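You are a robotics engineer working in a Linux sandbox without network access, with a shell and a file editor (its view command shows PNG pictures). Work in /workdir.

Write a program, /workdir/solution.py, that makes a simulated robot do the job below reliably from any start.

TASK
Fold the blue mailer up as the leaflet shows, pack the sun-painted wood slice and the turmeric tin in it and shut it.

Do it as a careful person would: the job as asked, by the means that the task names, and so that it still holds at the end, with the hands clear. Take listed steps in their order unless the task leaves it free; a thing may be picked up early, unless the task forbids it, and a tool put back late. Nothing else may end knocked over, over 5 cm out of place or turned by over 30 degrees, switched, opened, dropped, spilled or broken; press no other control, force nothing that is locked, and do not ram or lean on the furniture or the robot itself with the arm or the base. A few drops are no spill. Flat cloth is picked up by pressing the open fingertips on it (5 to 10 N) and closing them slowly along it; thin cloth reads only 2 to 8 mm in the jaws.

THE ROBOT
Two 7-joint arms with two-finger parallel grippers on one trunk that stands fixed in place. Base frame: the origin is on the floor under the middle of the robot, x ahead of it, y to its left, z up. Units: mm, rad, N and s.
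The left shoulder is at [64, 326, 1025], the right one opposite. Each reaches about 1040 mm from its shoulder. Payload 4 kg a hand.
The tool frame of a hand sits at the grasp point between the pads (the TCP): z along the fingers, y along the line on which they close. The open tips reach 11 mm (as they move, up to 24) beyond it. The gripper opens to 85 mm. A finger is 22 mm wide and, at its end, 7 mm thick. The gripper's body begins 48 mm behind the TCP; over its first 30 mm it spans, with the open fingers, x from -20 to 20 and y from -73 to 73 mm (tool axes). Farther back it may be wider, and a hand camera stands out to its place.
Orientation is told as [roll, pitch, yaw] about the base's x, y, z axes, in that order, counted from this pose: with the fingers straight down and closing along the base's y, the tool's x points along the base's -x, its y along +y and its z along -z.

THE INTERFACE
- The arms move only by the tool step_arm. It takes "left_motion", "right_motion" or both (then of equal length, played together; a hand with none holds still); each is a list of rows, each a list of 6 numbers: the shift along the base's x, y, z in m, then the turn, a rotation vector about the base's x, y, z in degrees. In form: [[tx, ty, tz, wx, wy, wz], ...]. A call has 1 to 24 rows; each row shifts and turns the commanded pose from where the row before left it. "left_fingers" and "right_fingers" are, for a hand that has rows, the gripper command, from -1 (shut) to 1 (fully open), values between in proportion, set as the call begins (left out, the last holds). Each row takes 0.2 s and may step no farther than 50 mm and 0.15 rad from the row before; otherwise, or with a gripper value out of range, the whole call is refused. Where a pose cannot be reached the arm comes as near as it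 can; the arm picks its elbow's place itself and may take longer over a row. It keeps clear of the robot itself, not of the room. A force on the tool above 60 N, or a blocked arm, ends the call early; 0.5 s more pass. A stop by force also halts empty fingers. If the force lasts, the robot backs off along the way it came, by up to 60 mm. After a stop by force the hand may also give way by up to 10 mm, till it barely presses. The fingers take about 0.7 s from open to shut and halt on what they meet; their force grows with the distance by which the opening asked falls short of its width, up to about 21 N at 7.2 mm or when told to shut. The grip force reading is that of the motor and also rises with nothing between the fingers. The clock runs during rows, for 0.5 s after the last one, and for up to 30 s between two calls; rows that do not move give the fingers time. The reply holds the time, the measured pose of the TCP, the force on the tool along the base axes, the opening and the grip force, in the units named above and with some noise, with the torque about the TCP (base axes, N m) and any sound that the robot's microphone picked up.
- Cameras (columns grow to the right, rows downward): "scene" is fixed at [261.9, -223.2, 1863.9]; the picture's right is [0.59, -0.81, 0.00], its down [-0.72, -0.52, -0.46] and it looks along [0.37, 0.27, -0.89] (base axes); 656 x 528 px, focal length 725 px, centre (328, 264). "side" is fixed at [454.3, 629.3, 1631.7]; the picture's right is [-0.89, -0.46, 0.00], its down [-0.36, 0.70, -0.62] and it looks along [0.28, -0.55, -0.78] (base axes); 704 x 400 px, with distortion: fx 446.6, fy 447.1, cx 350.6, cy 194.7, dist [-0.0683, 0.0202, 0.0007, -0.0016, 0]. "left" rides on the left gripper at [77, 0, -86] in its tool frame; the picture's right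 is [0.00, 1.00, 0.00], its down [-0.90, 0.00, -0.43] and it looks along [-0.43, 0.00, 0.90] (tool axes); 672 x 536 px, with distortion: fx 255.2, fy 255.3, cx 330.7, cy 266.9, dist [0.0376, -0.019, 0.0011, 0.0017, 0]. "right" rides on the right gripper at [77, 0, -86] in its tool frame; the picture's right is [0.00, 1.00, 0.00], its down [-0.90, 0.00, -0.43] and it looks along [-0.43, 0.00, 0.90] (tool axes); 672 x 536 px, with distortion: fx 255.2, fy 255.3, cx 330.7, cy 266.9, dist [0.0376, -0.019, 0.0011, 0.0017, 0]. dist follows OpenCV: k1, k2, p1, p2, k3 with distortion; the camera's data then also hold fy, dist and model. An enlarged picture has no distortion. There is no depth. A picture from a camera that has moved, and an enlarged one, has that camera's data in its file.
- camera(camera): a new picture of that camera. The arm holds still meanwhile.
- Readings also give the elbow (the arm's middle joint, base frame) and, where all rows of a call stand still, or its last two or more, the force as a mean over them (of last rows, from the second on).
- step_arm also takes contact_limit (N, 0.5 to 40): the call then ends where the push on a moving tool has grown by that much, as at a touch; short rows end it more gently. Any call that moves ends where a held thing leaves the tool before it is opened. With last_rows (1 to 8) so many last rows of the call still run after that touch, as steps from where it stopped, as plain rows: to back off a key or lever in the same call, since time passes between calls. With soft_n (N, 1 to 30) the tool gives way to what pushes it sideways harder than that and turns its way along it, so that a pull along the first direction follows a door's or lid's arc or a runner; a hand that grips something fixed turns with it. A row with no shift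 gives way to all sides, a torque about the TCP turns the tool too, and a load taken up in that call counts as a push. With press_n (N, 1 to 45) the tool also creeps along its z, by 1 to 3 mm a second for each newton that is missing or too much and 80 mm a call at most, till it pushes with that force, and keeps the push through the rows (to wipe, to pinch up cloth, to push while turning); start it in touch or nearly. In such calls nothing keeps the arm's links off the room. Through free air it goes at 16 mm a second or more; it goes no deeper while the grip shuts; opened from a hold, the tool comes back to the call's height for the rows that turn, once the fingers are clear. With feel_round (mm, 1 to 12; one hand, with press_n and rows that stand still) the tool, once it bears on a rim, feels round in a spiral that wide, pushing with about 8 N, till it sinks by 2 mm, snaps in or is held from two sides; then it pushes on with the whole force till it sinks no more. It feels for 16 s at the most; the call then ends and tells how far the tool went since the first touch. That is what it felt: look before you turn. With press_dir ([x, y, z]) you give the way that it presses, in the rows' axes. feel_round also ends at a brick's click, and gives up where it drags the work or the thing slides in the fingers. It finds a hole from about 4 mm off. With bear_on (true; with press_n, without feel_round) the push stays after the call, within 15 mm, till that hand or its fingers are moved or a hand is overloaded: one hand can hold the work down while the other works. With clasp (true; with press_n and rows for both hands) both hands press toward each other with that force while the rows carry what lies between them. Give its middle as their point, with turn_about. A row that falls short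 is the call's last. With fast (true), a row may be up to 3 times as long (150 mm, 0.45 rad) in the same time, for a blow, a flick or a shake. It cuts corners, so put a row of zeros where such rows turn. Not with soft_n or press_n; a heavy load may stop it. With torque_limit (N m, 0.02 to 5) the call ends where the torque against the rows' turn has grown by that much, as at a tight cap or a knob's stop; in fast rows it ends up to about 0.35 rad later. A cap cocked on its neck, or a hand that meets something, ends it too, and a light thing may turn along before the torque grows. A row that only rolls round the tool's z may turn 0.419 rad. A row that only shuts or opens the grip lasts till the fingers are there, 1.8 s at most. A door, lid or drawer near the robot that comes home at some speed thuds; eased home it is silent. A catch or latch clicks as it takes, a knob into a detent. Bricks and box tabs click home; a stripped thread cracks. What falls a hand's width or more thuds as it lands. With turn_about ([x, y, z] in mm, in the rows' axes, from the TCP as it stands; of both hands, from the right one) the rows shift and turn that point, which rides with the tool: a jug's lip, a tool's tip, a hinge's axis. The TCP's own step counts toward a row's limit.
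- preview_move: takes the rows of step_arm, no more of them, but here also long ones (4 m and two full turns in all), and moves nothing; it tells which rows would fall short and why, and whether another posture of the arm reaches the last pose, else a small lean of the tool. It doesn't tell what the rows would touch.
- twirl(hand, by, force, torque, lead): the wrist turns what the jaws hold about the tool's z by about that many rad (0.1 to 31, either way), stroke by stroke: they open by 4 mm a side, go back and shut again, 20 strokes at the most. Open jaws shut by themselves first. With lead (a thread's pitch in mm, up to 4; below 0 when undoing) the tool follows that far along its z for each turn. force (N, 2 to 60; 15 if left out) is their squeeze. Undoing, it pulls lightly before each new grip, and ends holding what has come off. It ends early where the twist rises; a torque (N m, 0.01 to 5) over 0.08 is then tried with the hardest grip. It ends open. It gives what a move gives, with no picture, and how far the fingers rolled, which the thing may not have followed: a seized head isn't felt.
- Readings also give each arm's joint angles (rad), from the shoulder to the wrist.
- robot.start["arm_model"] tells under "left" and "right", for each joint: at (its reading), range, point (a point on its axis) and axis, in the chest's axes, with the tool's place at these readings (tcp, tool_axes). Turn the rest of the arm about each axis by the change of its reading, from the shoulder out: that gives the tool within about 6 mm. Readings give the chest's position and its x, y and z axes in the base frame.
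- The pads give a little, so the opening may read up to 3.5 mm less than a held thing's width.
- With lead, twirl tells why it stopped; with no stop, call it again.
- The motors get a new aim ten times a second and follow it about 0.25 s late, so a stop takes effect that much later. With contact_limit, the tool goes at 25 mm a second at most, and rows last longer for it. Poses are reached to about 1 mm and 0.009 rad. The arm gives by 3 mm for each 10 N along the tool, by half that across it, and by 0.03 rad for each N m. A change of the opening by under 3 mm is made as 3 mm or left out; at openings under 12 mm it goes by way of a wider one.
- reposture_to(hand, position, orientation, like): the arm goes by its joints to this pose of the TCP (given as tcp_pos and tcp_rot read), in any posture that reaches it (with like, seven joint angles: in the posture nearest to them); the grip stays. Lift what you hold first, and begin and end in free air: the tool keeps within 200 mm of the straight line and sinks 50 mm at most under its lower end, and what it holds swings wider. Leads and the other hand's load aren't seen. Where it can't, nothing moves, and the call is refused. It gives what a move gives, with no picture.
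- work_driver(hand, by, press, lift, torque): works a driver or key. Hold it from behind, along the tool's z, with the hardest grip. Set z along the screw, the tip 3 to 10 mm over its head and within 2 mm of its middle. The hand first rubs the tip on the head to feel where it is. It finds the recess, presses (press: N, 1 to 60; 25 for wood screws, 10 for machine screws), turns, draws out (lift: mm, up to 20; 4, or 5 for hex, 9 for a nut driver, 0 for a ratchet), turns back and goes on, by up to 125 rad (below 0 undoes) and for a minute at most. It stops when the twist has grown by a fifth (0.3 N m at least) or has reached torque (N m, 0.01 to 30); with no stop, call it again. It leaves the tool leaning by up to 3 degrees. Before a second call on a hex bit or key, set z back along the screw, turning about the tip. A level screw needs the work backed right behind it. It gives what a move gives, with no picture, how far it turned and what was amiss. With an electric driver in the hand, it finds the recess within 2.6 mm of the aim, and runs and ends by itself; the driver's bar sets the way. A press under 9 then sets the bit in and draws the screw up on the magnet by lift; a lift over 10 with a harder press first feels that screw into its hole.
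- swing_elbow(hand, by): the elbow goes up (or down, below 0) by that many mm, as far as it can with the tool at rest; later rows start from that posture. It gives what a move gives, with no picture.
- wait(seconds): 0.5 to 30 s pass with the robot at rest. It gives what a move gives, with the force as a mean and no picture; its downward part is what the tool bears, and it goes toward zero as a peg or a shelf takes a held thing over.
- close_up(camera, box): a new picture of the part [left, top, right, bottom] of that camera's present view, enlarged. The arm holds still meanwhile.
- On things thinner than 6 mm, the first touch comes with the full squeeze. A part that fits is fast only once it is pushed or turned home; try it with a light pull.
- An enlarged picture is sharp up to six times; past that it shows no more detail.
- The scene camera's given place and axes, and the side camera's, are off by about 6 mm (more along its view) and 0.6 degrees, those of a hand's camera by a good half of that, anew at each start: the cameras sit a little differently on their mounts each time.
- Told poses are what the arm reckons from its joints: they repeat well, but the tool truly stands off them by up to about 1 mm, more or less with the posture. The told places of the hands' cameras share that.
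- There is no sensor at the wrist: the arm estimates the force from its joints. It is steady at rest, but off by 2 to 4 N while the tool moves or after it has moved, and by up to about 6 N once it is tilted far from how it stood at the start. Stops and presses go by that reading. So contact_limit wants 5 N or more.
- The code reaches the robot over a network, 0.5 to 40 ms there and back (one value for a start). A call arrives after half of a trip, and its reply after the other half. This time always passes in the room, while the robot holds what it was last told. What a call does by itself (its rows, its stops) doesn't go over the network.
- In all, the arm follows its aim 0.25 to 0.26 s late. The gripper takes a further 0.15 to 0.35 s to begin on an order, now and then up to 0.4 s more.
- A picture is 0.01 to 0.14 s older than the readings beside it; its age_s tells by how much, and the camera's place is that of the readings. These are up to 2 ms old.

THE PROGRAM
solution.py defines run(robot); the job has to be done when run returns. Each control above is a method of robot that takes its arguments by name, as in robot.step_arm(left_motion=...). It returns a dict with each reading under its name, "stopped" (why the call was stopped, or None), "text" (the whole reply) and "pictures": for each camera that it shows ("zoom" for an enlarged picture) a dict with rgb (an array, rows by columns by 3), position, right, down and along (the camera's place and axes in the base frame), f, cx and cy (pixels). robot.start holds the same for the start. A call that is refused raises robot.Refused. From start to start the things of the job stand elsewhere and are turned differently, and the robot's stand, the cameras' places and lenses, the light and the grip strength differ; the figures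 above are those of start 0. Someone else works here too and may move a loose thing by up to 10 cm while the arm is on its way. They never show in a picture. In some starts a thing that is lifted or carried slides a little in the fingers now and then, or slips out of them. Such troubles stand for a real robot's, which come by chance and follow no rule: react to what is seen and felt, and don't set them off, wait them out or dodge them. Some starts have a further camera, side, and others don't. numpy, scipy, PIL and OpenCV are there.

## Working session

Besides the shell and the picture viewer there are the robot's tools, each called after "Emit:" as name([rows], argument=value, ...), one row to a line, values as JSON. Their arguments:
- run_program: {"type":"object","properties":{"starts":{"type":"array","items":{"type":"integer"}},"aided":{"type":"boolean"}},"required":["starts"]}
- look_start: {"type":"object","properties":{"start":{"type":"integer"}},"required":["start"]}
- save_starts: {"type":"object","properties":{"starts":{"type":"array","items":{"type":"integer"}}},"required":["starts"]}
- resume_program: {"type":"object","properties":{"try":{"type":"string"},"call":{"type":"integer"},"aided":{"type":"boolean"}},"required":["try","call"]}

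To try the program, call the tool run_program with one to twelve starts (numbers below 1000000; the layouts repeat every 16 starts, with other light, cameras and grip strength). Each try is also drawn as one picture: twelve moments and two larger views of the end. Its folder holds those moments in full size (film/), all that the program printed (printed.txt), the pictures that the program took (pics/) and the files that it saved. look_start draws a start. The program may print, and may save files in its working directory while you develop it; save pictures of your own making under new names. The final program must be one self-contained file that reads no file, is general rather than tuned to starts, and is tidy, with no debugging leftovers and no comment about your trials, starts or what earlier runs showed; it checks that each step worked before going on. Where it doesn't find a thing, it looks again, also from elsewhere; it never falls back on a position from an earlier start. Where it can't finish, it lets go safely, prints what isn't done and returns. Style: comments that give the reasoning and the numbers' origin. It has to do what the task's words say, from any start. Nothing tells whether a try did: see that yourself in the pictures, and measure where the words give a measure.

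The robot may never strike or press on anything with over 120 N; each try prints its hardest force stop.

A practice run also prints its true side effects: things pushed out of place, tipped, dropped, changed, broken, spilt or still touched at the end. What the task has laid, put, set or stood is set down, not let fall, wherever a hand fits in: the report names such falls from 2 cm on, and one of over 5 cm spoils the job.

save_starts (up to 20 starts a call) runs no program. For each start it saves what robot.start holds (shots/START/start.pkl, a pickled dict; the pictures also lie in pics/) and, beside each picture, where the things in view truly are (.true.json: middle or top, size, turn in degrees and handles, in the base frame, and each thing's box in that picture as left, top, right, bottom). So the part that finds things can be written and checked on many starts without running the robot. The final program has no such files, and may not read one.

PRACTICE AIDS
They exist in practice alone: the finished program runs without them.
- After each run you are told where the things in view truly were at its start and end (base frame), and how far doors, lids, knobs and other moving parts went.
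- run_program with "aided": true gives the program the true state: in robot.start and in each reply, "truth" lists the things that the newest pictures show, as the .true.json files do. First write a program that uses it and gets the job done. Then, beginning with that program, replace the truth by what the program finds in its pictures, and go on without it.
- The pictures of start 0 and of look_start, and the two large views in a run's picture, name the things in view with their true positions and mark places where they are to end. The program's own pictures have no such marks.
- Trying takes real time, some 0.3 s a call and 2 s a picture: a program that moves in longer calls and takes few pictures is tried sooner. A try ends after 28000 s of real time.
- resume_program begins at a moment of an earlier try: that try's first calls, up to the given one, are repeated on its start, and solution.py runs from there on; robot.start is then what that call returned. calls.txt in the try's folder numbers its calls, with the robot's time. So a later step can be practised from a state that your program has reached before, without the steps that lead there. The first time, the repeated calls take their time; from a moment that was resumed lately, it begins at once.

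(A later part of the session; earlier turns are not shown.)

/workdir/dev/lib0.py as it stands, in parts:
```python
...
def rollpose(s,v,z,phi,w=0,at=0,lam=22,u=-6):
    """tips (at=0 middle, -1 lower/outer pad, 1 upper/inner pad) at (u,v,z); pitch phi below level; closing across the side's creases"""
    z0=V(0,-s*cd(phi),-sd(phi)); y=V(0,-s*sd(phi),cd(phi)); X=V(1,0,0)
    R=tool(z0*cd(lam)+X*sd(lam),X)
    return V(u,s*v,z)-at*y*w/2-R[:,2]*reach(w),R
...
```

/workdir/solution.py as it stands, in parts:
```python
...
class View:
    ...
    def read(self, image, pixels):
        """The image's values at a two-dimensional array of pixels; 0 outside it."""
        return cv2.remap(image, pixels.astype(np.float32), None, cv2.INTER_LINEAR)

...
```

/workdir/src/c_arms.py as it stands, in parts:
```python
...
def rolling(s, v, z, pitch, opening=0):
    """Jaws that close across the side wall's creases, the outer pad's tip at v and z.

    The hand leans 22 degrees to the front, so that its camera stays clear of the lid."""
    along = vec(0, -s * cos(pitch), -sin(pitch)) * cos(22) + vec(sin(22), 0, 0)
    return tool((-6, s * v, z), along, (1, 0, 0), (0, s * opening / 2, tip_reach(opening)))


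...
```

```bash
        for k, name in zip((FRONT, BACK), ear_creases(s)):
            # Low down, the wall does not lean in and dig the ear into the side flap.
            self.fold_flap(s, k, EAR_V, (17, 30), (30, 18))
            self.folds[name] = 90
        self.confirm(dict.fromkeys(ear_creases(s), 90), 25)

    def roll_side(self, s):
        """Raise the outer wall, roll the inner one over the ears and click its tab into the floor."""
        self.hold(-s)
        self.go(s, rolling(s, 240, 110, 45), rolling(s, 232, 14, 35), grip=0)
        # The holder tips the mailer by 8 degrees, which lifts the flap's end 40 mm.
        level = self.arms.aim[-s]
        tip = self.box @ about((0, -s * HALF_V, 0), (s * 8, 0, 0)) @ np.linalg.inv(self.box)
        self.arms.move({-s: [tip @ level]}, step=8, turn=3, rest=1)
        self.go(s, rolling(s, 190, 14, 35), step=10)
        self.arms.move({s: [self.box @ rolling(s, 187, 35, 30)], -s: [level]}, step=6, turn=3, rest=1)
        self.go(s, *[rolling(s, v, z, 30) for v, z in ((170, 62), (145, 66), (117, 62))], step=8)
        self.arms.fingers(s, 50)
        # The outer pad keeps the wall upright while the other one wraps the flap over it.
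        self.go(s, rolling(s, 86, 42, 30, 50), step=6)
        self.go(s, *[rolling(s, 84.5, 42, pitch, 50) for pitch in sweep(30, 90, 6)], rest=1)
        for z, opening in ((31, 36), (20, 28)):
            self.go(s, rolling(s, 84.5, z, 90, opening), grip=opening, step=6, rest=3)
        # Only with the tips near the floor does the inner wall's foot slide home.
        self.go(s, rolling(s, 84.5, 12, 90, 28), step=6)
        self.go(s, rolling(s, 84.5, 12, 90, 18), grip=0, step=6, rest=4)
        squeezed = self.arms.opening(s)
        self.go(s, rolling(s, 84.5, 12, 80, squeezed), rolling(s, 84.5, 12, 90, squeezed), turn=2, rest=1)
        self.go(s, rolling(s, 92.5, 14, 90, 26), grip=26, rest=3)
        # A push on the wall's top seats the tab and brings the ears' walls upright.
        self.go(s, rolling(s, 92.5, 80, 90, 26))
        self.go(s, rolling(s, 78, 73, 90), grip=0, rest=3)
        self.go(s, rolling(s, 78, 59, 90), step=3, rest=2)
        self.go(s, rolling(s, 78, 90, 90), rolling(s, 190, 140, 90))
        self.folds["back"] = 88
        self.confirm(dict.fromkeys(side_creases(s), 90), 15)

    def fold_tuck(self):
        """Bent to 115 the flap rests near 57, and the spring left in it later keeps the lid shut."""
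        self.hold(RIGHT)
        lid, start = self.folds["lid"] + self.folds["back"] - 90, self.folds["tuck"]
        self.go(LEFT, shifted(backed(tuck_pinch(lid, start), 90), 0, 60, 0))
        self.pinch(LEFT, tuck_pinch(lid, start), "the tuck flap", 34)
        self.go(LEFT, *[tuck_pinch(0, angle) for angle in sweep(start, 115, 7)], rest=1)
        self.go(LEFT, *[tuck_pinch(0, angle) for angle in sweep(115, 57, 7)])
        self.arms.fingers(LEFT, 24)
        self.go(LEFT, backed(tuck_pinch(0, 57), 70), shifted(tuck_pinch(0, 57), 0, 140, 0), step=20)
        self.confirm({"tuck": 57}, 15)

    def press_rim(self):
        """Hold the box down by the top of its left wall; a pinch would foul the folded wing.

        The tips stay 6 mm outside the way of the lid's edge."""
        rim = inward(LEFT, 0, 79, WALL + 3, 6, (-11, 0, tip_reach(68)))
        self.go(LEFT, shifted(rim, 0, 70, 40), shifted(rim, 0, 0, 10), grip=68)
        self.go(LEFT, rim, shifted(rim, 0, 0, -12), step=4, rest=1)   # 12 mm of give are 18 N
        return [shifted(rim, 0, 0, 6), shifted(rim, 0, 70, 30)]

    def fold_wing(self, s):
        if s == LEFT:
            self.hold(RIGHT)
        elif RIGHT in self.arms.held:
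            self.let_go(RIGHT)
            self.look()
        off_rim = self.press_rim() if s == RIGHT else None
        self.fold_flap(s, BACK, WING_V, (112, 10), (112, 10))
        if off_rim:
            self.go(LEFT, *off_rim, step=10)
        self.confirm({NAME[s] + " wing": 90}, 15)

    def shut(self):
        """The tuck's tip clears the front wall only if it is bent to 104 with the lid at 59."""
        if self.folds["lid"] < 66:
            off_rim = self.press_rim()
            start = max(self.folds["lid"], 0)
            way = [(start, 60)] + [(lid, tuck) for lid, tuck in (
                (10, 68), (30, 72), (43, 88), (50, 110), (54, 115), (60, 114), (66, 111)) if lid > start or tuck > 100]
            first = astride(*way[0], 40)
            self.go(RIGHT, shifted(first, 0, -130, 60), shifted(first, 0, 0, 60), shifted(first, 0, 0, 20), grip=40)
            self.go(RIGHT, *[astride(lid, tuck, 40) for lid, tuck in way], on_lid(70, 12, 40), step=6, rest=1)
            self.go(LEFT, *off_rim, step=10)
        else:
            self.go(RIGHT, shifted(on_lid(70, 12, 40), 0, 0, 60), grip=40)
        home = on_lid(90, 5, 40)
        self.go(RIGHT, on_lid(80, 5, 40), home, shifted(home, 0, 0, -4), step=4, rest=1, limit=15)
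        self.go(RIGHT, shifted(home, 0, 0, 15), step=5)
        self.go(RIGHT, shifted(home, 0, 0, 80))
        self.folds["tuck"] = 90
        self.confirm({"lid": 90}, 5)

    # ------------------------------------------------------------ all in order

    def steps(self):
        """What is to be done, how, and the creases that it bends."""
        return [
            ("finding the mailer and the things", self.survey, (), None),
            ("making room round the blank", self.make_room, (), []),
            ("folding the front wall", self.fold_front, (), ["front"]),
            ("folding the back wall", self.fold_back, (), ["front", "back"]),
            ("folding the left ears", self.fold_ears, (LEFT,), ear_creases(LEFT)),
            ("folding the right ears", self.fold_ears, (RIGHT,), ear_creases(RIGHT)),
            ("rolling the right side", self.roll_side, (RIGHT,), side_creases(RIGHT)),
            ("rolling the left side", self.roll_side, (LEFT,), side_creases(LEFT)),
            ("packing the wood slice", self.pack, (SLICE,), []),
            ("packing the turmeric tin", self.pack, (TIN,), []),
            ("folding the tuck flap", self.fold_tuck, (), ["lid", "tuck"]),
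            ("folding the left wing", self.fold_wing, (LEFT,), ["lid", "left wing"]),
            ("folding the right wing", self.fold_wing, (RIGHT,), ["lid", "right wing"]),
            ("shutting the lid", self.shut, (), ["lid", "tuck"])]

    def attempt(self, title, action, arguments, creases):
        """Do a step; after a hitch take the hands away, see how things stand and do it again."""
        for number in range(TRIES):
            try:
                if number:
                    self.withdraw()
                    if creases is not None:
                        self.look(unsure=creases)
                action(*arguments)
                return True
            except Hitch as hitch:
                print(f"While {title}: {hitch}.")
        return False


def run(robot):
    job = Job(robot)
    steps = job.steps()
    for number, step in enumerate(steps):
        if not job.attempt(*step):
            print("Not done: " + ", ".join(title for title, *_ in steps[number:]) + ".")
            try:
                job.withdraw()
            except Hitch as hitch:
                print(f"The hands are not quite clear: {hitch}.")
            return
    print("The mailer is folded, packed and shut.")
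E
cat > dev/hook.py <<'E'


# ================= DEV HOOKS =================
import pickle, sys, time, traceback, zlib
np.set_printoptions(precision=1,suppress=True,linewidth=200)
TN={'front':'front wall','back':'back wall','lid':'lid','tuck':'tuck flap'}
for _s in('left','right'):
    TN.update({_s+' front ear':_s+' front ear',_s+' back ear':_s+' back ear',_s+' outer':_s+' outer wall',_s+' top':_s+' wall top',_s+' inner':_s+' inner wall',_s+' wing':_s+' lid wing'})
SH=lambda n:''.join(w[0] for w in n.split()) if ' ' in n else n
class Spy:
    def __init__(s,r,n0=0):
        s.r=r; s.start=r.start; s.Refused=r.Refused; s.n=n0; s.truth=r.start.get('truth'); s.log=open('log.txt','w'); s.pics=[]; s.clock=0
    def __getattr__(s,k):
        def f(**a):
            out=getattr(s.r,k)(**a); s.n+=1
            s.truth=out.get('truth') or s.truth
            if k in('camera','close_up'): s.pics.append((a['camera'],out['pictures'][a['camera'] if k=='camera' else 'zoom'])); s.log.write(f'[{s.n}] {k} {a["camera"]}\n'); return out
            s.clock=out['clock']
            fr=[x for x in traceback.extract_stack() if x.name not in('f','move','go','go_both','fingers','take','reposture','bear_down','insist')][-1]
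            l=f'[{s.n}] {out["clock"]:.0f}s {fr.name}:{fr.lineno}'
            for sd in SIDES:
                h=NAME[sd]
                if h+'_motion' in a or a.get('hand')==h:
                    d=np.array(out[h+'_tcp_pos'])-s.job.arms.aim[sd][:3,3]
                    l+=f' {h[0]} d={d} F={np.round(out[h+"_contact_force"]).astype(int)} w={out[h+"_grip_width"]} q={np.array(out[h+"_joint angles"])[[3,4,5,6]]}'
            l+=' '+s.ts()+' '+' '.join(x[:230] for x in out['text'].split('\n') if 'reach' in x or 'heard' in x or 'clear' in x)+(' STOP '+out['stopped'][:260] if out['stopped'] else '')
            s.log.write(l+'\n'); s.log.flush()
            return out
        return f
    def T(s): return {t['name'].replace('blue mailer ',''):t for t in s.truth or []}
    def ts(s):
        T=s.T(); m=T.get('blue mailer'); o=''
        if m: o=f"| box={m['centre'][0]:.0f},{m['centre'][1]:.0f},{m['yaw']+90:.0f}"+(f",tilt{m['tilt']}" if m.get('tilt') else '')
        last=getattr(s,'_last',{}) if '_last' in s.__dict__ else {}
        for n,t in TN.items():
            if t in T and abs(T[t]['now']-last.get(n,0))>1.5: o+=f" {SH(n)}={T[t]['now']:.0f}"; last[n]=T[t]['now']
        for n in('sun-painted wood slice','turmeric tin'):
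            if n in T and np.linalg.norm(np.array(T[n]['centre'])-last.get(n,0))>2: o+=f" {n[-5:]}={np.array(T[n]['centre']).astype(int)}"; last[n]=np.array(T[n]['centre'])
        s._last=last
        return o
def _yaw(T): return np.degrees(np.arctan2(T[1,0],T[0,0]))
_fit=fit_mailer
def fit_mailer(views,pose,folds,ps,fs,mounts=None):
    out=_fit(views,pose,folds,ps,fs,mounts); r=SPY; T=r.T(); m=T.get('blue mailer'); P,F,q=out
    l=f'[{r.n}] FIT q={q:.2f} {P[:3,3]} {_yaw(P):.1f}'+(f" err={P[:2,3]-m['centre'][:2]} {_yaw(P)-m['yaw']-90:.1f}" if m else '')+' '+' '.join(f"{SH(n)}={F[n]:.0f}"+(f"({T[TN[n]]['now']:.0f})" if TN[n] in T and abs(T[TN[n]]['now']-F[n])>3 else '') for n in fs)
    r.log.write(l+'\n')
    if VERBOSE: print(l)
    pickle.dump(dict(pics=r.pics[-len(views):],mounts=r.job.mounts,prior=(r.job.box,r.job.folds),start=(pose,folds),slack=(ps,fs),out=out,truth=r.truth),open(f'fit{r.n:03d}.pkl','wb'))
    return out
_ft=find_thing
def find_thing(view,name,plane,reach):
    out=_ft(view,name,plane,reach); r=SPY; t=r.T().get('turmeric tin' if name==TIN else 'sun-painted wood slice')
    r.log.write(f'[{r.n}] THING {name} {view.camera} r={reach} {out} true={t and t["centre"]}\n')
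    return out
_run=run
_attempt=Job.attempt
def run(robot):
    global SPY
    n0=RESUME[1] if RESUME else 0
    SPY=spy=Spy(robot,n0); t0=time.time()
    init=Job.__init__; steps=Job.steps; first=[0]
    def _init(job,r):
        init(job,r); spy.job=job
        if RESUME:
            st=pickle.load(open(f'/workdir/runs/{RESUME[0]}/state{n0:03d}.pkl','rb'))
            job.__dict__.update(st['job']); job.arms.aim=st['aim']; job.arms.held=st['held']; job.arms.reading=st['reading']; first[0]=st['title']
    def _steps(job):
        S=steps(job); names=[s[0] for s in S]
        if RESUME: S=S[names.index(first[0]):]
        if STOP_AT: S=S[:[s[0] for s in S].index(STOP_AT)]
        return S
    def attempt(job,title,*a):
        rd={k:v for k,v in job.arms.reading.items() if k not in('pictures','truth')}
        pickle.dump(dict(title=title,job={k:v for k,v in job.__dict__.items() if k not in('robot','arms')},aim=job.arms.aim,held=job.arms.held,reading=rd),open(f'state{spy.n:03d}.pkl','wb'))
        spy.log.write(f'==== [{spy.n}] {title} real={time.time()-t0:.0f}\n')
        if VERBOSE: print(f'== [{spy.n}] {title}')
        return _attempt(job,title,*a)
    Job.__init__=_init; Job.steps=_steps; Job.attempt=attempt
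    _run(spy); spy.log.write(f'END real={time.time()-t0:.0f}\n'); spy.log.close()
E
cat > dev/build.sh <<'E'
#!/bin/bash
# usage: build.sh final | build.sh dev "RESUME=None;STOP_AT=None;VERBOSE=0;TRIES=1"
cd /workdir
cat src/a_head.py src/b_vision.py src/c_arms.py src/d_job.py > /tmp/sol.py
if [ "$1" = dev ]; then cat dev/hook.py >> /tmp/sol.py; echo "RESUME=None;STOP_AT=None;VERBOSE=0" >> /tmp/sol.py; echo "$2" >> /tmp/sol.py; fi
python3 -m py_compile /tmp/sol.py && cp /tmp/sol.py solution.py
E
chmod +x dev/build.sh; dev/build.sh dev "VERBOSE=1;TRIES=2"
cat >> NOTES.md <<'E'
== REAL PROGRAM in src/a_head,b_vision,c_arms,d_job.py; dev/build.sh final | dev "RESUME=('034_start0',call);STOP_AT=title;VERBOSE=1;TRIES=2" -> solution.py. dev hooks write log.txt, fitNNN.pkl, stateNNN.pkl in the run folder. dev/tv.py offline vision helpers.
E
python3 - <<'E'
exec(open('/workdir/solution.py').read().split('# ================= DEV')[0])
import sys; sys.path.insert(0,'/workdir/dev')
import lib0 as L
def cmp(n,a,b): print(n,np.abs(a[:3,3]-b[0]).max().round(2),np.abs(a[:3,:3]-b[1]).max().round(3))
cmp('front',front_pinch(70),L.front(-1,70,45,38,52)); cmp('back',back_pinch(20),L.back(1,20,76,38,55)); cmp('scoop',scoop(10,58),L.ramp(-1,10,58))
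cmp('edge',on_front_edge(140),L.edgepress(1,140)); cmp('onback',on_back(125,60,30,45),L.lidpress(-1,125,t=45,v0=30,d=60))
for s in(1,-1): cmp('roll',rolling(s,86,42,30,50),L.rollpose(s,86,42,30,50,-1)); cmp('ear',inward(s,-(51.5-9),79-15,30,18,(0,0,tip_reach(34))),L.earpose(s,-1,9+17,15,34,z=30,phi=18))
cmp('tuck',tuck_pinch(0,40),L.tuckpinch(1,40))
for a in((10,68),(54,115),(66,111)): cmp('astride',astride(*a,40),L.straddle(-1,*a))
cmp('onlid',on_lid(80,5,40),L.onlid(-1,80,25,5)); cmp('press',inward(1,0,45,2.7,60,(-11,0,tip_reach(68))),L.press(1,0,45,2.7)); cmp('rim',inward(1,0,79,62,6,(-11,0,tip_reach(68))),L.topress(1,v=79))
E
```

```text
front 0.0 0.0
back 0.0 0.0
scoop 0.0 0.0
edge 0.0 0.0
onback 0.0 0.0
roll 43.3 0.0
ear 0.0 0.0
roll 43.3 0.0
ear 0.0 0.0
tuck 0.0 0.0
astride 0.0 0.0
astride 0.0 0.0
astride 0.0 0.0
onlid 0.0 0.0
press 0.0 0.0
rim 0.0 0.0
```

```bash
cd /workdir; sed -i 's/(0, s \* opening \/ 2, tip_reach(opening)))/(0, -s * opening \/ 2, tip_reach(opening)))/' src/c_arms.py; dev/build.sh dev "VERBOSE=1;TRIES=2"; python3 - <<'E'
exec(open('/workdir/solution.py').read().split('# ================= DEV')[0])
import sys; sys.path.insert(0,'/workdir/dev')
import lib0 as L
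def cmp(n,a,b): print(n,np.abs(a[:3,3]-b[0]).max().round(2),np.abs(a[:3,:3]-b[1]).max().round(3))
for s in(1,-1): cmp('roll',rolling(s,86,42,30,50),L.rollpose(s,86,42,30,50,-1))
E
```

```text
roll 0.0 0.0
roll 0.0 0.0
```

Emit:
run_program(starts=[0], aided=true)

```text
start 0: the program ran to its end; ended at 356 s after 220 calls; force stops 0; side effects: none; picture: runs/034_start0/film.png
truly, at the start (base frame, mm): blue mailer middle [622.0, 9.0, 741.0], turned -89.0 degrees; sun-painted wood slice middle [696.0, 347.0, 748.0], turned -61.0 degrees; blue mailer inside top [626.0, 9.0, 743.0], turned -89.0 degrees; turmeric tin middle [814.0, -197.0, 748.0], turned -102.0 degrees; blue mailer left inner wall middle [619.0, 186.0, 741.0], turned to -0.0 degrees (shut 90.0, open 0.0); blue mailer left front ear middle [541.0, 110.0, 741.0], turned to -0.0 degrees (shut 90.0, open 0.0); blue mailer left wall top middle [620.0, 154.0, 741.0], turned to -0.0 degrees (shut 90.0, open 0.0); blue mailer left outer wall middle [620.0, 122.0, 741.0], turned to -0.0 degrees (shut 90.0, open 0.0); blue mailer front wall middle [541.0, 7.0, 741.0], turned to 0.0 degrees (shut 90.0, open 0.0); blue mailer left back ear middle [700.0, 112.0, 741.0], turned to 0.0 degrees (shut 90.0, open 0.0)
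truly, at the end (base frame, mm): blue mailer middle [581.0, -1.0, 741.0], turned -90.0 degrees; sun-painted wood slice middle [696.0, 347.0, 748.0], turned -61.0 degrees; blue mailer inside top [585.0, -1.0, 743.0], turned -90.0 degrees; turmeric tin middle [742.0, -374.0, 748.0], turned -115.0 degrees; blue mailer left lid wing middle [653.0, 92.0, 849.0], turned to 0.5 degrees (shut 90.0, open 0.0); blue mailer right wall top middle [581.0, -130.0, 783.0], turned to 37.3 degrees (shut 90.0, open 0.0); blue mailer right lid wing middle [653.0, -95.0, 849.0], turned to 1.2 degrees (shut 90.0, open 0.0); blue mailer left inner wall middle [582.0, 177.0, 743.0], turned to 0.3 degrees (shut 90.0, open 0.0); blue mailer right inner wall middle [581.0, -107.0, 804.0], turned to 65.1 degrees (shut 90.0, open 0.0); blue mailer left wall top middle [582.0, 145.0, 742.0], turned to 0.6 degrees (shut 90.0, open 0.0); blue mailer right outer wall middle [581.0, -107.0, 761.0], turned to 40.7 degrees (shut 90.0, open 0.0); blue mailer left outer wall middle [581.0, 112.0, 742.0], turned to 0.6 degrees (shut 90.0, open 0.0); blue mailer right front ear middle [551.0, -81.0, 770.0], turned to 89.4 degrees (shut 90.0, open 0.0); blue mailer left front ear middle [551.0, 79.0, 770.0], turned to 91.1 degrees (shut 90.0, open 0.0); blue mailer right back ear middle [616.0, -82.0, 773.0], turned to 87.3 degrees (shut 90.0, open 0.0); blue mailer left back ear middle [616.0, 77.0, 773.0], turned to 93.6 degrees (shut 90.0, open 0.0)
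truly, parts that move: blue mailer left inner wall turns from 90 (shut) to 0 (open) degrees: -0 at the start, -0 to 0.3 on the way, 0.3 at the end; blue mailer left front ear turns from 90 (shut) to 0 (open) degrees: -0 at the start, -33.3 to 172 on the way, 91.1 at the end; blue mailer left wall top turns from 90 (shut) to 0 (open) degrees: -0 at the start, -0.1 to 0.6 on the way, 0.6 at the end; blue mailer left outer wall turns from 90 (shut) to 0 (open) degrees: -0 at the start, -1 to 6.9 on the way, 0.6 at the end; blue mailer front wall turns from 90 (shut) to 0 (open) degrees: 0 at the start, 0 to 150.8 on the way, 87.9 at the end; blue mailer left back ear turns from 90 (shut) to 0 (open) degrees: 0 at the start, -29.9 to 172 on the way, 93.6 at the end; blue mailer left lid wing turns from 90 (shut) to 0 (open) degrees: 0 at the start, 0 to 1 on the way, 0.5 at the end; blue mailer right inner wall turns from 90 (shut) to 0 (open) degrees: -0 at the start, -0.1 to 116.9 on the way, 65.1 at the end
9 1.6] 0.2 front=51 lfe=-14 rfe=-13
[94] FIT q=0.80 [581.1  -2.2 740.6] 19.0 err=[1.1 0.8] -0.0 front=75 back=86 lfe=-9 lbe=-4(-11) rfe=-10 rbe=-8
== [94] folding the left ears
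[102] FIT q=0.77 [587.5   0.9 740.6] 0.8 err=[3.5 0.9] 0.8 front=89 back=82 lfe=-10 lbe=-10 rfe=-10 rbe=-4(-8)
[121] FIT q=0.69 [586.1   1.1 740.6] 0.5 err=[2.1 1.1] 0.5 front=89 back=80 lfe=89 lbe=89(94) rfe=-10 rbe=-5
== [121] folding the right ears
[126] FIT q=0.90 [585.2   0.8 740.6] 0.0 err=[1.2 0.8] 0.0 front=88 back=80 lfe=88(91) lbe=88(94) rfe=-10 rbe=-8
[134] FIT q=0.71 [585.2  -0.9 740.6] -1.4 err=[5.2 1.1] -1.4 front=87 back=81 lfe=88(91) lbe=93 rfe=-9 rbe=-7
[153] FIT q=0.62 [583.7  -1.4 740.6] -1.2 err=[3.7 0.6] -1.2 front=88 back=79 lfe=87(91) lbe=93 rfe=89 rbe=88(92)
== [153] rolling the right side
[175] FIT q=0.08 [623.  -10.9 740.6] -33.6 err=[43.  -9.9] -33.6 front=83(89) back=88(80) lfe=86(91) lbe=93 rfe=89 rbe=88 ro=50 rt=58 ri=68
[178] FIT q=0.43 [582.1 -24.8 740.6] 0.0 err=[  2.1 -23.8] 0.0 front=87 back=70(80) lfe=87(91) lbe=93 rfe=89 rbe=88 ro=91 rt=121 ri=81(65)
[181] FIT q=0.06 [626.8 -29.6 740.6] -50.2 err=[ 46.8 -28.6] -50.2 front=88 back=84(80) lfe=87(91) lbe=93 rfe=89 rbe=89 ro=73 rt=70 ri=90
[184] FIT q=0.13 [614.5  -5.9 740.6] -21.5 err=[34.5 -4.9] -21.5 front=85(89) back=88(80) lfe=87(91) lbe=93 rfe=89 rbe=88 ro=51 rt=51 ri=81
While rolling the right side: the mailer is not seen as it should be.
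The right hand draws back no further: a pose is out of reach.
[195] FIT q=0.74 [582.2   0.3 740.6] -0.3 err=[2.2 1.3] -0.3 front=88 back=80 lfe=86(91) lbe=91 rfe=89 rbe=87 ro=40 rt=90(37) ri=90(65)
[203] FIT q=0.07 [625.1   9.5 740.6] -35.1 err=[44.1 10.5] -35.1 front=83(90) back=79 lfe=86(91) lbe=91 rfe=89 rbe=89 ro=38 rt=89 ri=89(65)
[206] FIT q=0.53 [587.2  -3.9 740.6] -0.2 err=[ 6.2 -2.9] -0.2 front=91 back=82 lfe=86(91) lbe=86(94) rfe=89 rbe=90(87) ro=44 rt=94 ri=90(65)
[209] FIT q=0.54 [585.9  -0.4 740.6] -1.0 err=[4.9 0.6] -1.0 front=88 back=80 lfe=86(91) lbe=91 rfe=89 rbe=85 ro=39 rt=81 ri=89(65)
[212] FIT q=0.07 [612.8  14.3 740.6] -20.6 err=[31.8 15.3] -20.6 front=90 back=81 lfe=86(91) lbe=91 rfe=89 rbe=87 ro=39 rt=90 ri=90(65)
While rolling the right side: the mailer is not seen as it should be.
Not done: rolling the right side, rolling the left side, packing the wood slice, packing the turmeric tin, folding the tuck flap, folding the left wing, folding the right wing, shutting the lid.
The right hand draws back no further: a pose is out of reach.
```

```bash
cd /workdir; ls; wc -l src/* dev/hook.py; cat src/a_head.py src/b_vision.py
```

```text
dev
pics
runs
shots
solution.py
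src
start0
tools_sum.py
  158 src/a_head.py
  201 src/b_vision.py
  233 src/c_arms.py
  582 src/d_job.py
   79 dev/hook.py
 1253 total
"""Fold the blue mailer as its leaflet shows, pack the wood slice and the tin in it, and shut it.

Card springs back, so each crease is folded well past square while the other hand holds the
work.  The mailer is measured by fitting a model of its panels to the hand cameras' pictures.
Lengths are in mm and angles in degrees.  The mailer's frame has its origin under the middle of
its floor, u toward the lid, v to the left and z up.  s is a side (1 left, -1 right) and k an
end (-1 front, 1 back).
"""
import re

import cv2
import numpy as np
from scipy.spatial.transform import Rotation

LEFT, RIGHT = 1, -1
FRONT, BACK = -1, 1
SIDES = (LEFT, RIGHT)
NAME = {LEFT: "left", RIGHT: "right"}
END = {FRONT: "front", BACK: "back"}
SLICE, TIN = "wood slice", "turmeric tin"


class Hitch(Exception):
    """A step did not go as it should."""


# ---------------------------------------------------------------- geometry

def vec(*values):
    return np.array(values, float)


def sin(angle):
    return np.sin(np.radians(angle))


def cos(angle):
    return np.cos(np.radians(angle))


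def frame(shift=(0, 0, 0), turn=(0, 0, 0)):
    """4 x 4 pose from a shift and a rotation vector."""
    pose = np.eye(4)
    pose[:3, :3] = cv2.Rodrigues(np.radians(np.array(turn, float)))[0]
    pose[:3, 3] = shift
    return pose


def about(point, turn):
    return frame(point, turn) @ frame(-np.array(point, float))


def carry(pose, points):
    return np.asarray(points, float) @ pose[:3, :3].T + pose[:3, 3]


def shifted(pose, *shift):
    return frame(shift) @ pose


def backed(pose, distance):
    """The tool pose drawn back along its fingers."""
    return pose @ frame((0, 0, -distance))


def gap(start, end):
    """Shift and rotation vector that lead from one pose to another."""
    turn = Rotation.from_matrix(end[:3, :3] @ start[:3, :3].T).as_rotvec()
    return end[:3, 3] - start[:3, 3], np.degrees(turn)


def sweep(start, end, step):
    """Even steps from start (left out) to end."""
    return np.linspace(start, end, max(1, int(np.ceil(abs(end - start) / step))) + 1)[1:]


# ---------------------------------------------------------------- the mailer
# All sizes were measured on the flat blank in rectified close pictures.

CARD = 2.7                      # thickness
HALF_U, HALF_V = 51.5, 83.0     # from the floor's middle to its creases
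WALL, LID = 59.0, 99.0          # crease to crease
EAR_V, WING_V = 79.0, 71.0      # creases of the ears and of the lid's wings
EAR_END, FLAP_U = 127.0, 52.4   # the inner corners between an ear and a side flap


def panel_table():
    """name: (parent, point on the crease, its axis, outline), as the blank lies flat."""
    def both_halves(half):
        return half + [(u, -v) for u, v in half[::-1]]

    rim, brow = HALF_U + WALL, HALF_U + WALL + LID
    notch = [(11 * cos(a) - rim, 11 * sin(a)) for a in (1, 30, 60, 90)]
    tuck = [(brow, 67.3), (241, 67.3), (249.6, 64.9), (256.5, 59.9), (260.4, 53), (262, 45)]
    ear = [(54.1, EAR_V), (54.1, 123.1), (58, EAR_END), (92.1, EAR_END), (106.4, 102.4), (108, EAR_V)]
    wing = [(112.3, WING_V), (113.8, 79.7), (118.8, 89.5), (127.1, 100.4), (139.5, 111.3),
            (154.3, 121.6), (184.9, 121.6), (202.4, WING_V)]
    table = {
        "floor": (None, None, None, both_halves([(-HALF_U, HALF_V), (HALF_U, HALF_V)])),
        "front": ("floor", (-HALF_U, 0), (0, 1), both_halves(notch + [(-rim, 80.3), (-HALF_U, 80.3)])),
        "back": ("floor", (HALF_U, 0), (0, -1), both_halves([(HALF_U, 80.3), (rim, 80.3)])),
        "lid": ("back", (rim, 0), (0, -1), both_halves([(rim, 72.4), (brow, 72.4)])),
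        "tuck": ("lid", (brow, 0), (0, -1), both_halves(tuck))}
    for s in SIDES:
        side = NAME[s]
        for name, parent, crease, outline in (
                ("front ear", "front", EAR_V, [(-u, v) for u, v in ear]),
                ("back ear", "back", EAR_V, ear),
                ("outer", "floor", HALF_V, [(-FLAP_U, HALF_V), (-FLAP_U, 142), (FLAP_U, 142), (FLAP_U, HALF_V)]),
                ("top", side + " outer", 142, [(-48.8, 142), (-48.8, 149), (48.8, 149), (48.8, 142)]),
                ("inner", side + " top", 149, [(-48.8, 149), (-45.6, 205.6), (45.6, 205.6), (48.8, 149)]),
                ("wing", "lid", WING_V, wing)):
            table[f"{side} {name}"] = (parent, (0, s * crease), (s, 0), [(u, s * v) for u, v in outline])
    return table


PANELS = panel_table()


def panel_poses(pose, folds):
    """Pose of every panel's middle plane, given the floor's pose and the creases' angles."""
    poses = {}
    for name, (parent, point, axis, _) in PANELS.items():
        if parent is None:
            poses[name] = pose @ frame((0, 0, CARD / 2))
        else:
            poses[name] = poses[parent] @ about((*point, 0), vec(*axis, 0) * folds[name])
    return np.array(list(poses.values()))


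def panel_samples():
    """Points every 5 mm round each panel with their outward ways, and points every 22 mm within."""
    rims, faces = [], []
    for index, (_, _, _, outline) in enumerate(PANELS.values()):
        corners = np.array(outline, np.float32)
        sense = np.sign(cv2.contourArea(corners, oriented=True))
        for a, b in zip(corners, np.roll(corners, -1, 0)):
            length = np.linalg.norm(b - a)
            count = max(1, round(length / 5))
            along = (b - a) / length
            rims += [(index, *(a + (b - a) * (i + 0.5) / count), sense * along[1], -sense * along[0])
                     for i in range(count)]
        low, high = corners.min(0) + 4, corners.max(0) - 4
        faces += [(index, u, v) for u in np.linspace(low[0], high[0], int((high - low)[0] / 22) + 2)
                  for v in np.linspace(low[1], high[1], int((high - low)[1] / 22) + 2)
                  if cv2.pointPolygonTest(corners, (u, v), True) > 3]
    return np.array(rims), np.array(faces)


RIMS, FACES = panel_samples()


def on_panels(poses, index, uv, height=0.0):
    """Points of the flat blank, taken to where their panels are."""
    local = np.c_[uv, np.broadcast_to(height, len(uv)), np.ones(len(uv))]
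    return np.einsum("nij,nj->ni", poses[np.asarray(index, int), :3], local)


# ---------------------------------------------------------------- seeing

class View:
    """A picture without distortion, sorted into blue card, warm wood and the rest."""

    def __init__(self, camera, picture):
        self.camera = camera
        self.focal = vec(picture["f"], picture.get("fy", picture["f"]))
        self.centre = vec(picture["cx"], picture["cy"]) - 0.5   # to pixel indices
        self.told = np.eye(4)
        self.told[:3] = np.array([picture[key] for key in ("right", "down", "along", "position")], float).T
        self.mount = np.eye(4)
        rgb = np.asarray(picture["rgb"], np.float32)
        if picture.get("dist") is not None:
            lens = np.array([[self.focal[0], 0, self.centre[0]], [0, self.focal[1], self.centre[1]], [0, 0, 1]])
            rgb = cv2.undistort(rgb, lens, np.array(picture["dist"], float))
        self.rgb = cv2.GaussianBlur(rgb, (0, 0), 0.6)
        red, blue = self.rgb[..., 0], self.rgb[..., 2]
        self.contrast = blue - red
        # log(blue / red) is about 0.7 on the card, 0 on the grey robot and -0.45 on the wood.
        tint = np.log((blue + 4) / (red + 4))
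        self.kind = (tint > 0.35).astype(np.float32) - ((tint < -0.1) & (red > 35))

    @property
    def pose(self):
        return self.told @ self.mount

    def pixels(self, points):
        local = (points - self.pose[:3, 3]) @ self.pose[:3, :3]
        return local[..., :2] / np.maximum(local[..., 2:], 10) * self.focal + self.centre

    def read(self, image, pixels):
        """The image's values at a two-dimensional array of pixels; 0 outside it."""
        return cv2.remap(image, pixels.astype(np.float32), None, cv2.INTER_LINEAR)

    def from_above(self, image, plane, us, vs):
        """The image as it lies in a pose's u-v plane, rows along u."""
        u, v = np.meshgrid(us, vs, indexing="ij")
        return self.read(image, self.pixels(carry(plane, np.dstack([u, v, 0 * u]))))

    def faces(self, poses):
        """Height, over each panel's middle plane, of the face that the camera sees."""
        return np.sign(np.sum(poses[:, :3, 2] * (self.pose[:3, 3] - poses[:, :3, 3]), axis=1)) * CARD / 2

    def cover(self, poses):
        """The pixels that the panels would fill."""
        cover = np.zeros(self.kind.shape, np.uint8)
        for pose, height, (_, _, _, outline) in zip(poses, self.faces(poses), PANELS.values()):
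            corners = self.pixels(carry(pose, [(u, v, height) for u, v in outline]))
            cv2.fillPoly(cover, [np.round(np.clip(corners, -5e3, 5e3) * 8).astype(np.int32)], 1, shift=3)
        return cover


def search_mailer(views, pose, folds, reach, turn):
    """Try shifts and turns on the table for the pose that puts most card on blue and least on wood."""
    points = on_panels(panel_poses(np.eye(4), folds), FACES[:, 0], FACES[:, 1:])
    for reach, step, turn, turn_step in ((reach, 14, turn, 10), (15, 3, 10, 2)):
        span = np.arange(-(reach // step), reach // step + 1) * step
        shifts = np.array([(x, y, 0) for x in span for y in span], float)
        best = []
        for yaw in np.arange(-turn, turn + 1, turn_step):
            turned = about(pose[:3, 3], (0, 0, yaw)) @ pose
            tried = carry(turned, points)[None] + shifts[:, None]
            score = sum(view.read(view.kind, view.pixels(tried)).mean(1) for view in views)
            # Of poses that fit alike, the one nearest to the expected wins.
            score = score - 2e-4 * (np.linalg.norm(shifts, axis=1) + abs(yaw))
            best.append((score.max(), frame(shifts[score.argmax()]) @ turned))
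        pose = max(best, key=lambda found: found[0])[1]
    return pose


def search_fold(views, pose, folds, name):
    """Try a crease's whole range for the angle that covers most blue and least wood."""
    def score(angle):
        poses = panel_poses(pose, {**folds, name: angle})
        # Where the outline cannot tell, 3 pixels a degree keep the expected angle.
        return sum(np.sum(view.kind * view.cover(poses)) for view in views) - 3 * abs(angle - folds[name])

    return max([folds[name], *range(-10, 121, 10)], key=score)


def match_outline(view, poses, reach):
    """Pair the model's outline with the nearest blue-to-wood edge within reach pixels.

    Gives the paired samples, the height of the face that shows, the edges' pixels and normals,
    and how many samples are not hidden by the robot."""
    height = view.faces(poses)[RIMS[:, 0].astype(int)]
    spot, outside, onward = (view.pixels(on_panels(poses, RIMS[:, 0], RIMS[:, 1:3] + step, height))
                             for step in (0, RIMS[:, 3:], RIMS[:, [4, 3]] * (1, -1)))
    normal = (onward - spot)[:, ::-1] * (1, -1)
    normal /= np.linalg.norm(normal, axis=1, keepdims=True) + 1e-9
    breadth = np.sum((outside - spot) * normal, axis=1)
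    normal *= np.sign(breadth)[:, None]
    cover = view.cover(poses)
    beyond = spot[:, None] + normal[:, None] * vec(2.5, 5)[:, None]
    in_picture = np.all((spot > 6) & (spot < vec(*cover.shape[::-1]) - 7), axis=1)
    # A panel that is seen nearly edge on shows no blue to speak of.
    index = np.flatnonzero(in_picture & (abs(breadth) > 0.12) & ~view.read(cover, beyond).any(1))
    if not len(index):
        return index, height[index], spot[index], normal[index], 0
    spot, normal = spot[index], normal[index]
    offsets = np.arange(-reach - 3, reach + 3.1, 0.5)
    line = spot[:, None] + normal[:, None] * offsets[:, None]
    kind, contrast = view.read(view.kind, line), view.read(view.contrast, line)
    fall = contrast[:, :-4] - contrast[:, 4:]
    before, here, after = fall[:, 3:-5], fall[:, 4:-4], fall[:, 5:-3]
    edge = (here >= before) & (here > after) & (here > 12) & (kind[:, :-12] > 0.5) & (kind[:, 12:] < -0.5)
    place = offsets[6:-6] + 0.25 * (before - after) / np.minimum(before - 2 * here + after, -1e-6)
    nearest = np.where(edge, abs(place), np.inf).argmin(1)
    rows = np.arange(len(index))
    found = edge[rows, nearest]
    edges = spot + normal * place[rows, nearest][:, None]
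    middle = len(offsets) // 2
    shown = (abs(kind[:, middle - 6]) > 0.5) & (abs(kind[:, middle + 6]) > 0.5)
    return index[found], height[index[found]], edges[found], normal[found], int((shown | found).sum())


def fit_mailer(views, pose, folds, pose_slack, fold_slack, mounts=None):
    """Refine the pose, some creases' angles and, if given, the cameras' mounts by their outline.

    A slack says how far a value may be expected to be off; pose_slack has three shifts and three
    turns, 0 where fixed.  Gives the pose, the angles and the share of the outline that fits."""
    cameras = list(mounts or ())
    # The task gives the hand cameras' mounts as off by about 3.5 mm and 0.35 degrees.
    slack = np.r_[pose_slack, list(fold_slack.values()), np.tile([4, 4, 4, 0.5, 0.5, 0.5], len(cameras))]
    free = np.flatnonzero(slack)

    def unpack(scaled):
        values = np.zeros(len(slack))
        values[free] = scaled * slack[free]
        changes = dict(zip(fold_slack, values[6:]))
        for camera, mount in zip(cameras, values[6 + len(changes):].reshape(-1, 6)):
            mounts[camera] = frame(mount[:3], mount[3:])
        for view in views if cameras else ():
            view.mount = mounts[view.camera]
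        return pose @ frame(values[:3], values[3:6]), {n: a + changes.get(n, 0) for n, a in folds.items()}

    def misses(scaled, matches):
        poses = panel_poses(*unpack(scaled))
        return np.concatenate([
            np.sum((view.pixels(on_panels(poses, RIMS[i, 0], RIMS[i, 1:3], height)) - edges) * normal, axis=1)
            for view, (i, height, edges, normal, _) in zip(views, matches)])

    scaled = np.zeros(len(free))
    for reach in (16, 16, 12, 8, 6, 4, 3, 3):
        poses = panel_poses(*unpack(scaled))
        matches = [match_outline(view, poses, reach) for view in views]
        miss = misses(scaled, matches)
        slopes = np.array([misses(scaled + step, matches) - miss for step in np.eye(len(free)) * 0.01]).T / 0.01
        # Neighbouring samples err together, so each counts as if it were 2 pixels uncertain.
        weighted = slopes.T / (1 + (miss * 4 / reach) ** 2) / 2 ** 2
        scaled = scaled - np.linalg.solve(weighted @ slopes + np.eye(len(free)), weighted @ miss + scaled)
    good = np.sum(abs(misses(scaled, matches)) < 1.5)
    return (*unpack(scaled), good / max(100, sum(match[-1] for match in matches)))


def find_thing(view, name, plane, reach):
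    """Middle of a thing's top within reach of a plane's origin, or None."""
    span = np.arange(-reach - 30, reach + 31.0)
    red, green, blue = np.log(view.from_above(view.rgb, plane, span, span) + 4).transpose(2, 0, 1)
    u, v = np.mgrid[-28:29, -28:29]
    radius, bearing = np.hypot(u, v), np.arctan2(v, u)

    def mean(image, where, weight=1.0):
        return cv2.filter2D(image, -1, (where * weight / where.sum()).astype(np.float32))

    if name == TIN:
        # A green rim, 20 to 26 mm from the middle, all round a brighter white label.
        greenness = green - np.maximum(red, blue)
        rim, label = (radius > 21) & (radius < 25.5), radius < 18
        sectors = [mean(greenness, rim & (np.cos(bearing - k * np.pi / 3) > 0.86)) for k in range(6)]
        score = mean(greenness, rim) - mean(greenness, label)
        sure = (np.min(sectors, axis=0) > 0.05) & (mean(red, label) > mean(red, rim) + 0.25) & (score > 0.1)
    else:
        # Eight red rays, 14 to 22 mm out, round a yellow middle.  Their wave's share of the ring's
        # variation would be 0.71 for a pure sine; edges and wood grain stay under 0.3.
        redness, rays = red - green, (radius > 15) & (radius < 21)
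        score = np.hypot(mean(redness, rays, np.cos(8 * bearing)), mean(redness, rays, np.sin(8 * bearing)))
        spread = np.sqrt(np.maximum(mean(redness ** 2, rays) - mean(redness, rays) ** 2, 1e-4))
        yellower = mean(green - blue, radius < 6) - mean(green - blue, rays)
        sure = (score > 0.42 * spread) & (score > 0.012) & (yellower > 0.1) & (mean(red - blue, rays) > 0)
    score = (score * sure)[30:-30, 30:-30]
    row, column = np.unravel_index(score.argmax(), score.shape)
    return carry(plane, (row - reach, column - reach, 0)) if score.max() > 0 else None


def find_table_edge(views, height, y):
    """x of the table's front edge near y, where the dull floor gives way to the warm wood."""
    xs, ys = np.arange(340.0, 620.0), np.arange(y - 70.0, y + 70.0, 2)
    rises = []
    for view in views:
        red = view.from_above(view.rgb[..., 0], frame((0, 0, height)), xs, ys)
        profile = np.log(np.median(red, axis=1) + 4)
        # Medians over 15 mm pass over the dark joints between the planks.
        level = np.median(np.lib.stride_tricks.sliding_window_view(profile, 15), axis=1)
        sharp = profile[17:-13] - profile[13:-17]
        rises.append(np.minimum(level[15:-1] - level[:-16], sharp) * (red[:-30].min(1) > 0))
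    rise = np.median(rises, axis=0)
    return xs[15 + rise.argmax()] if rise.max() > 0.1 else None
```

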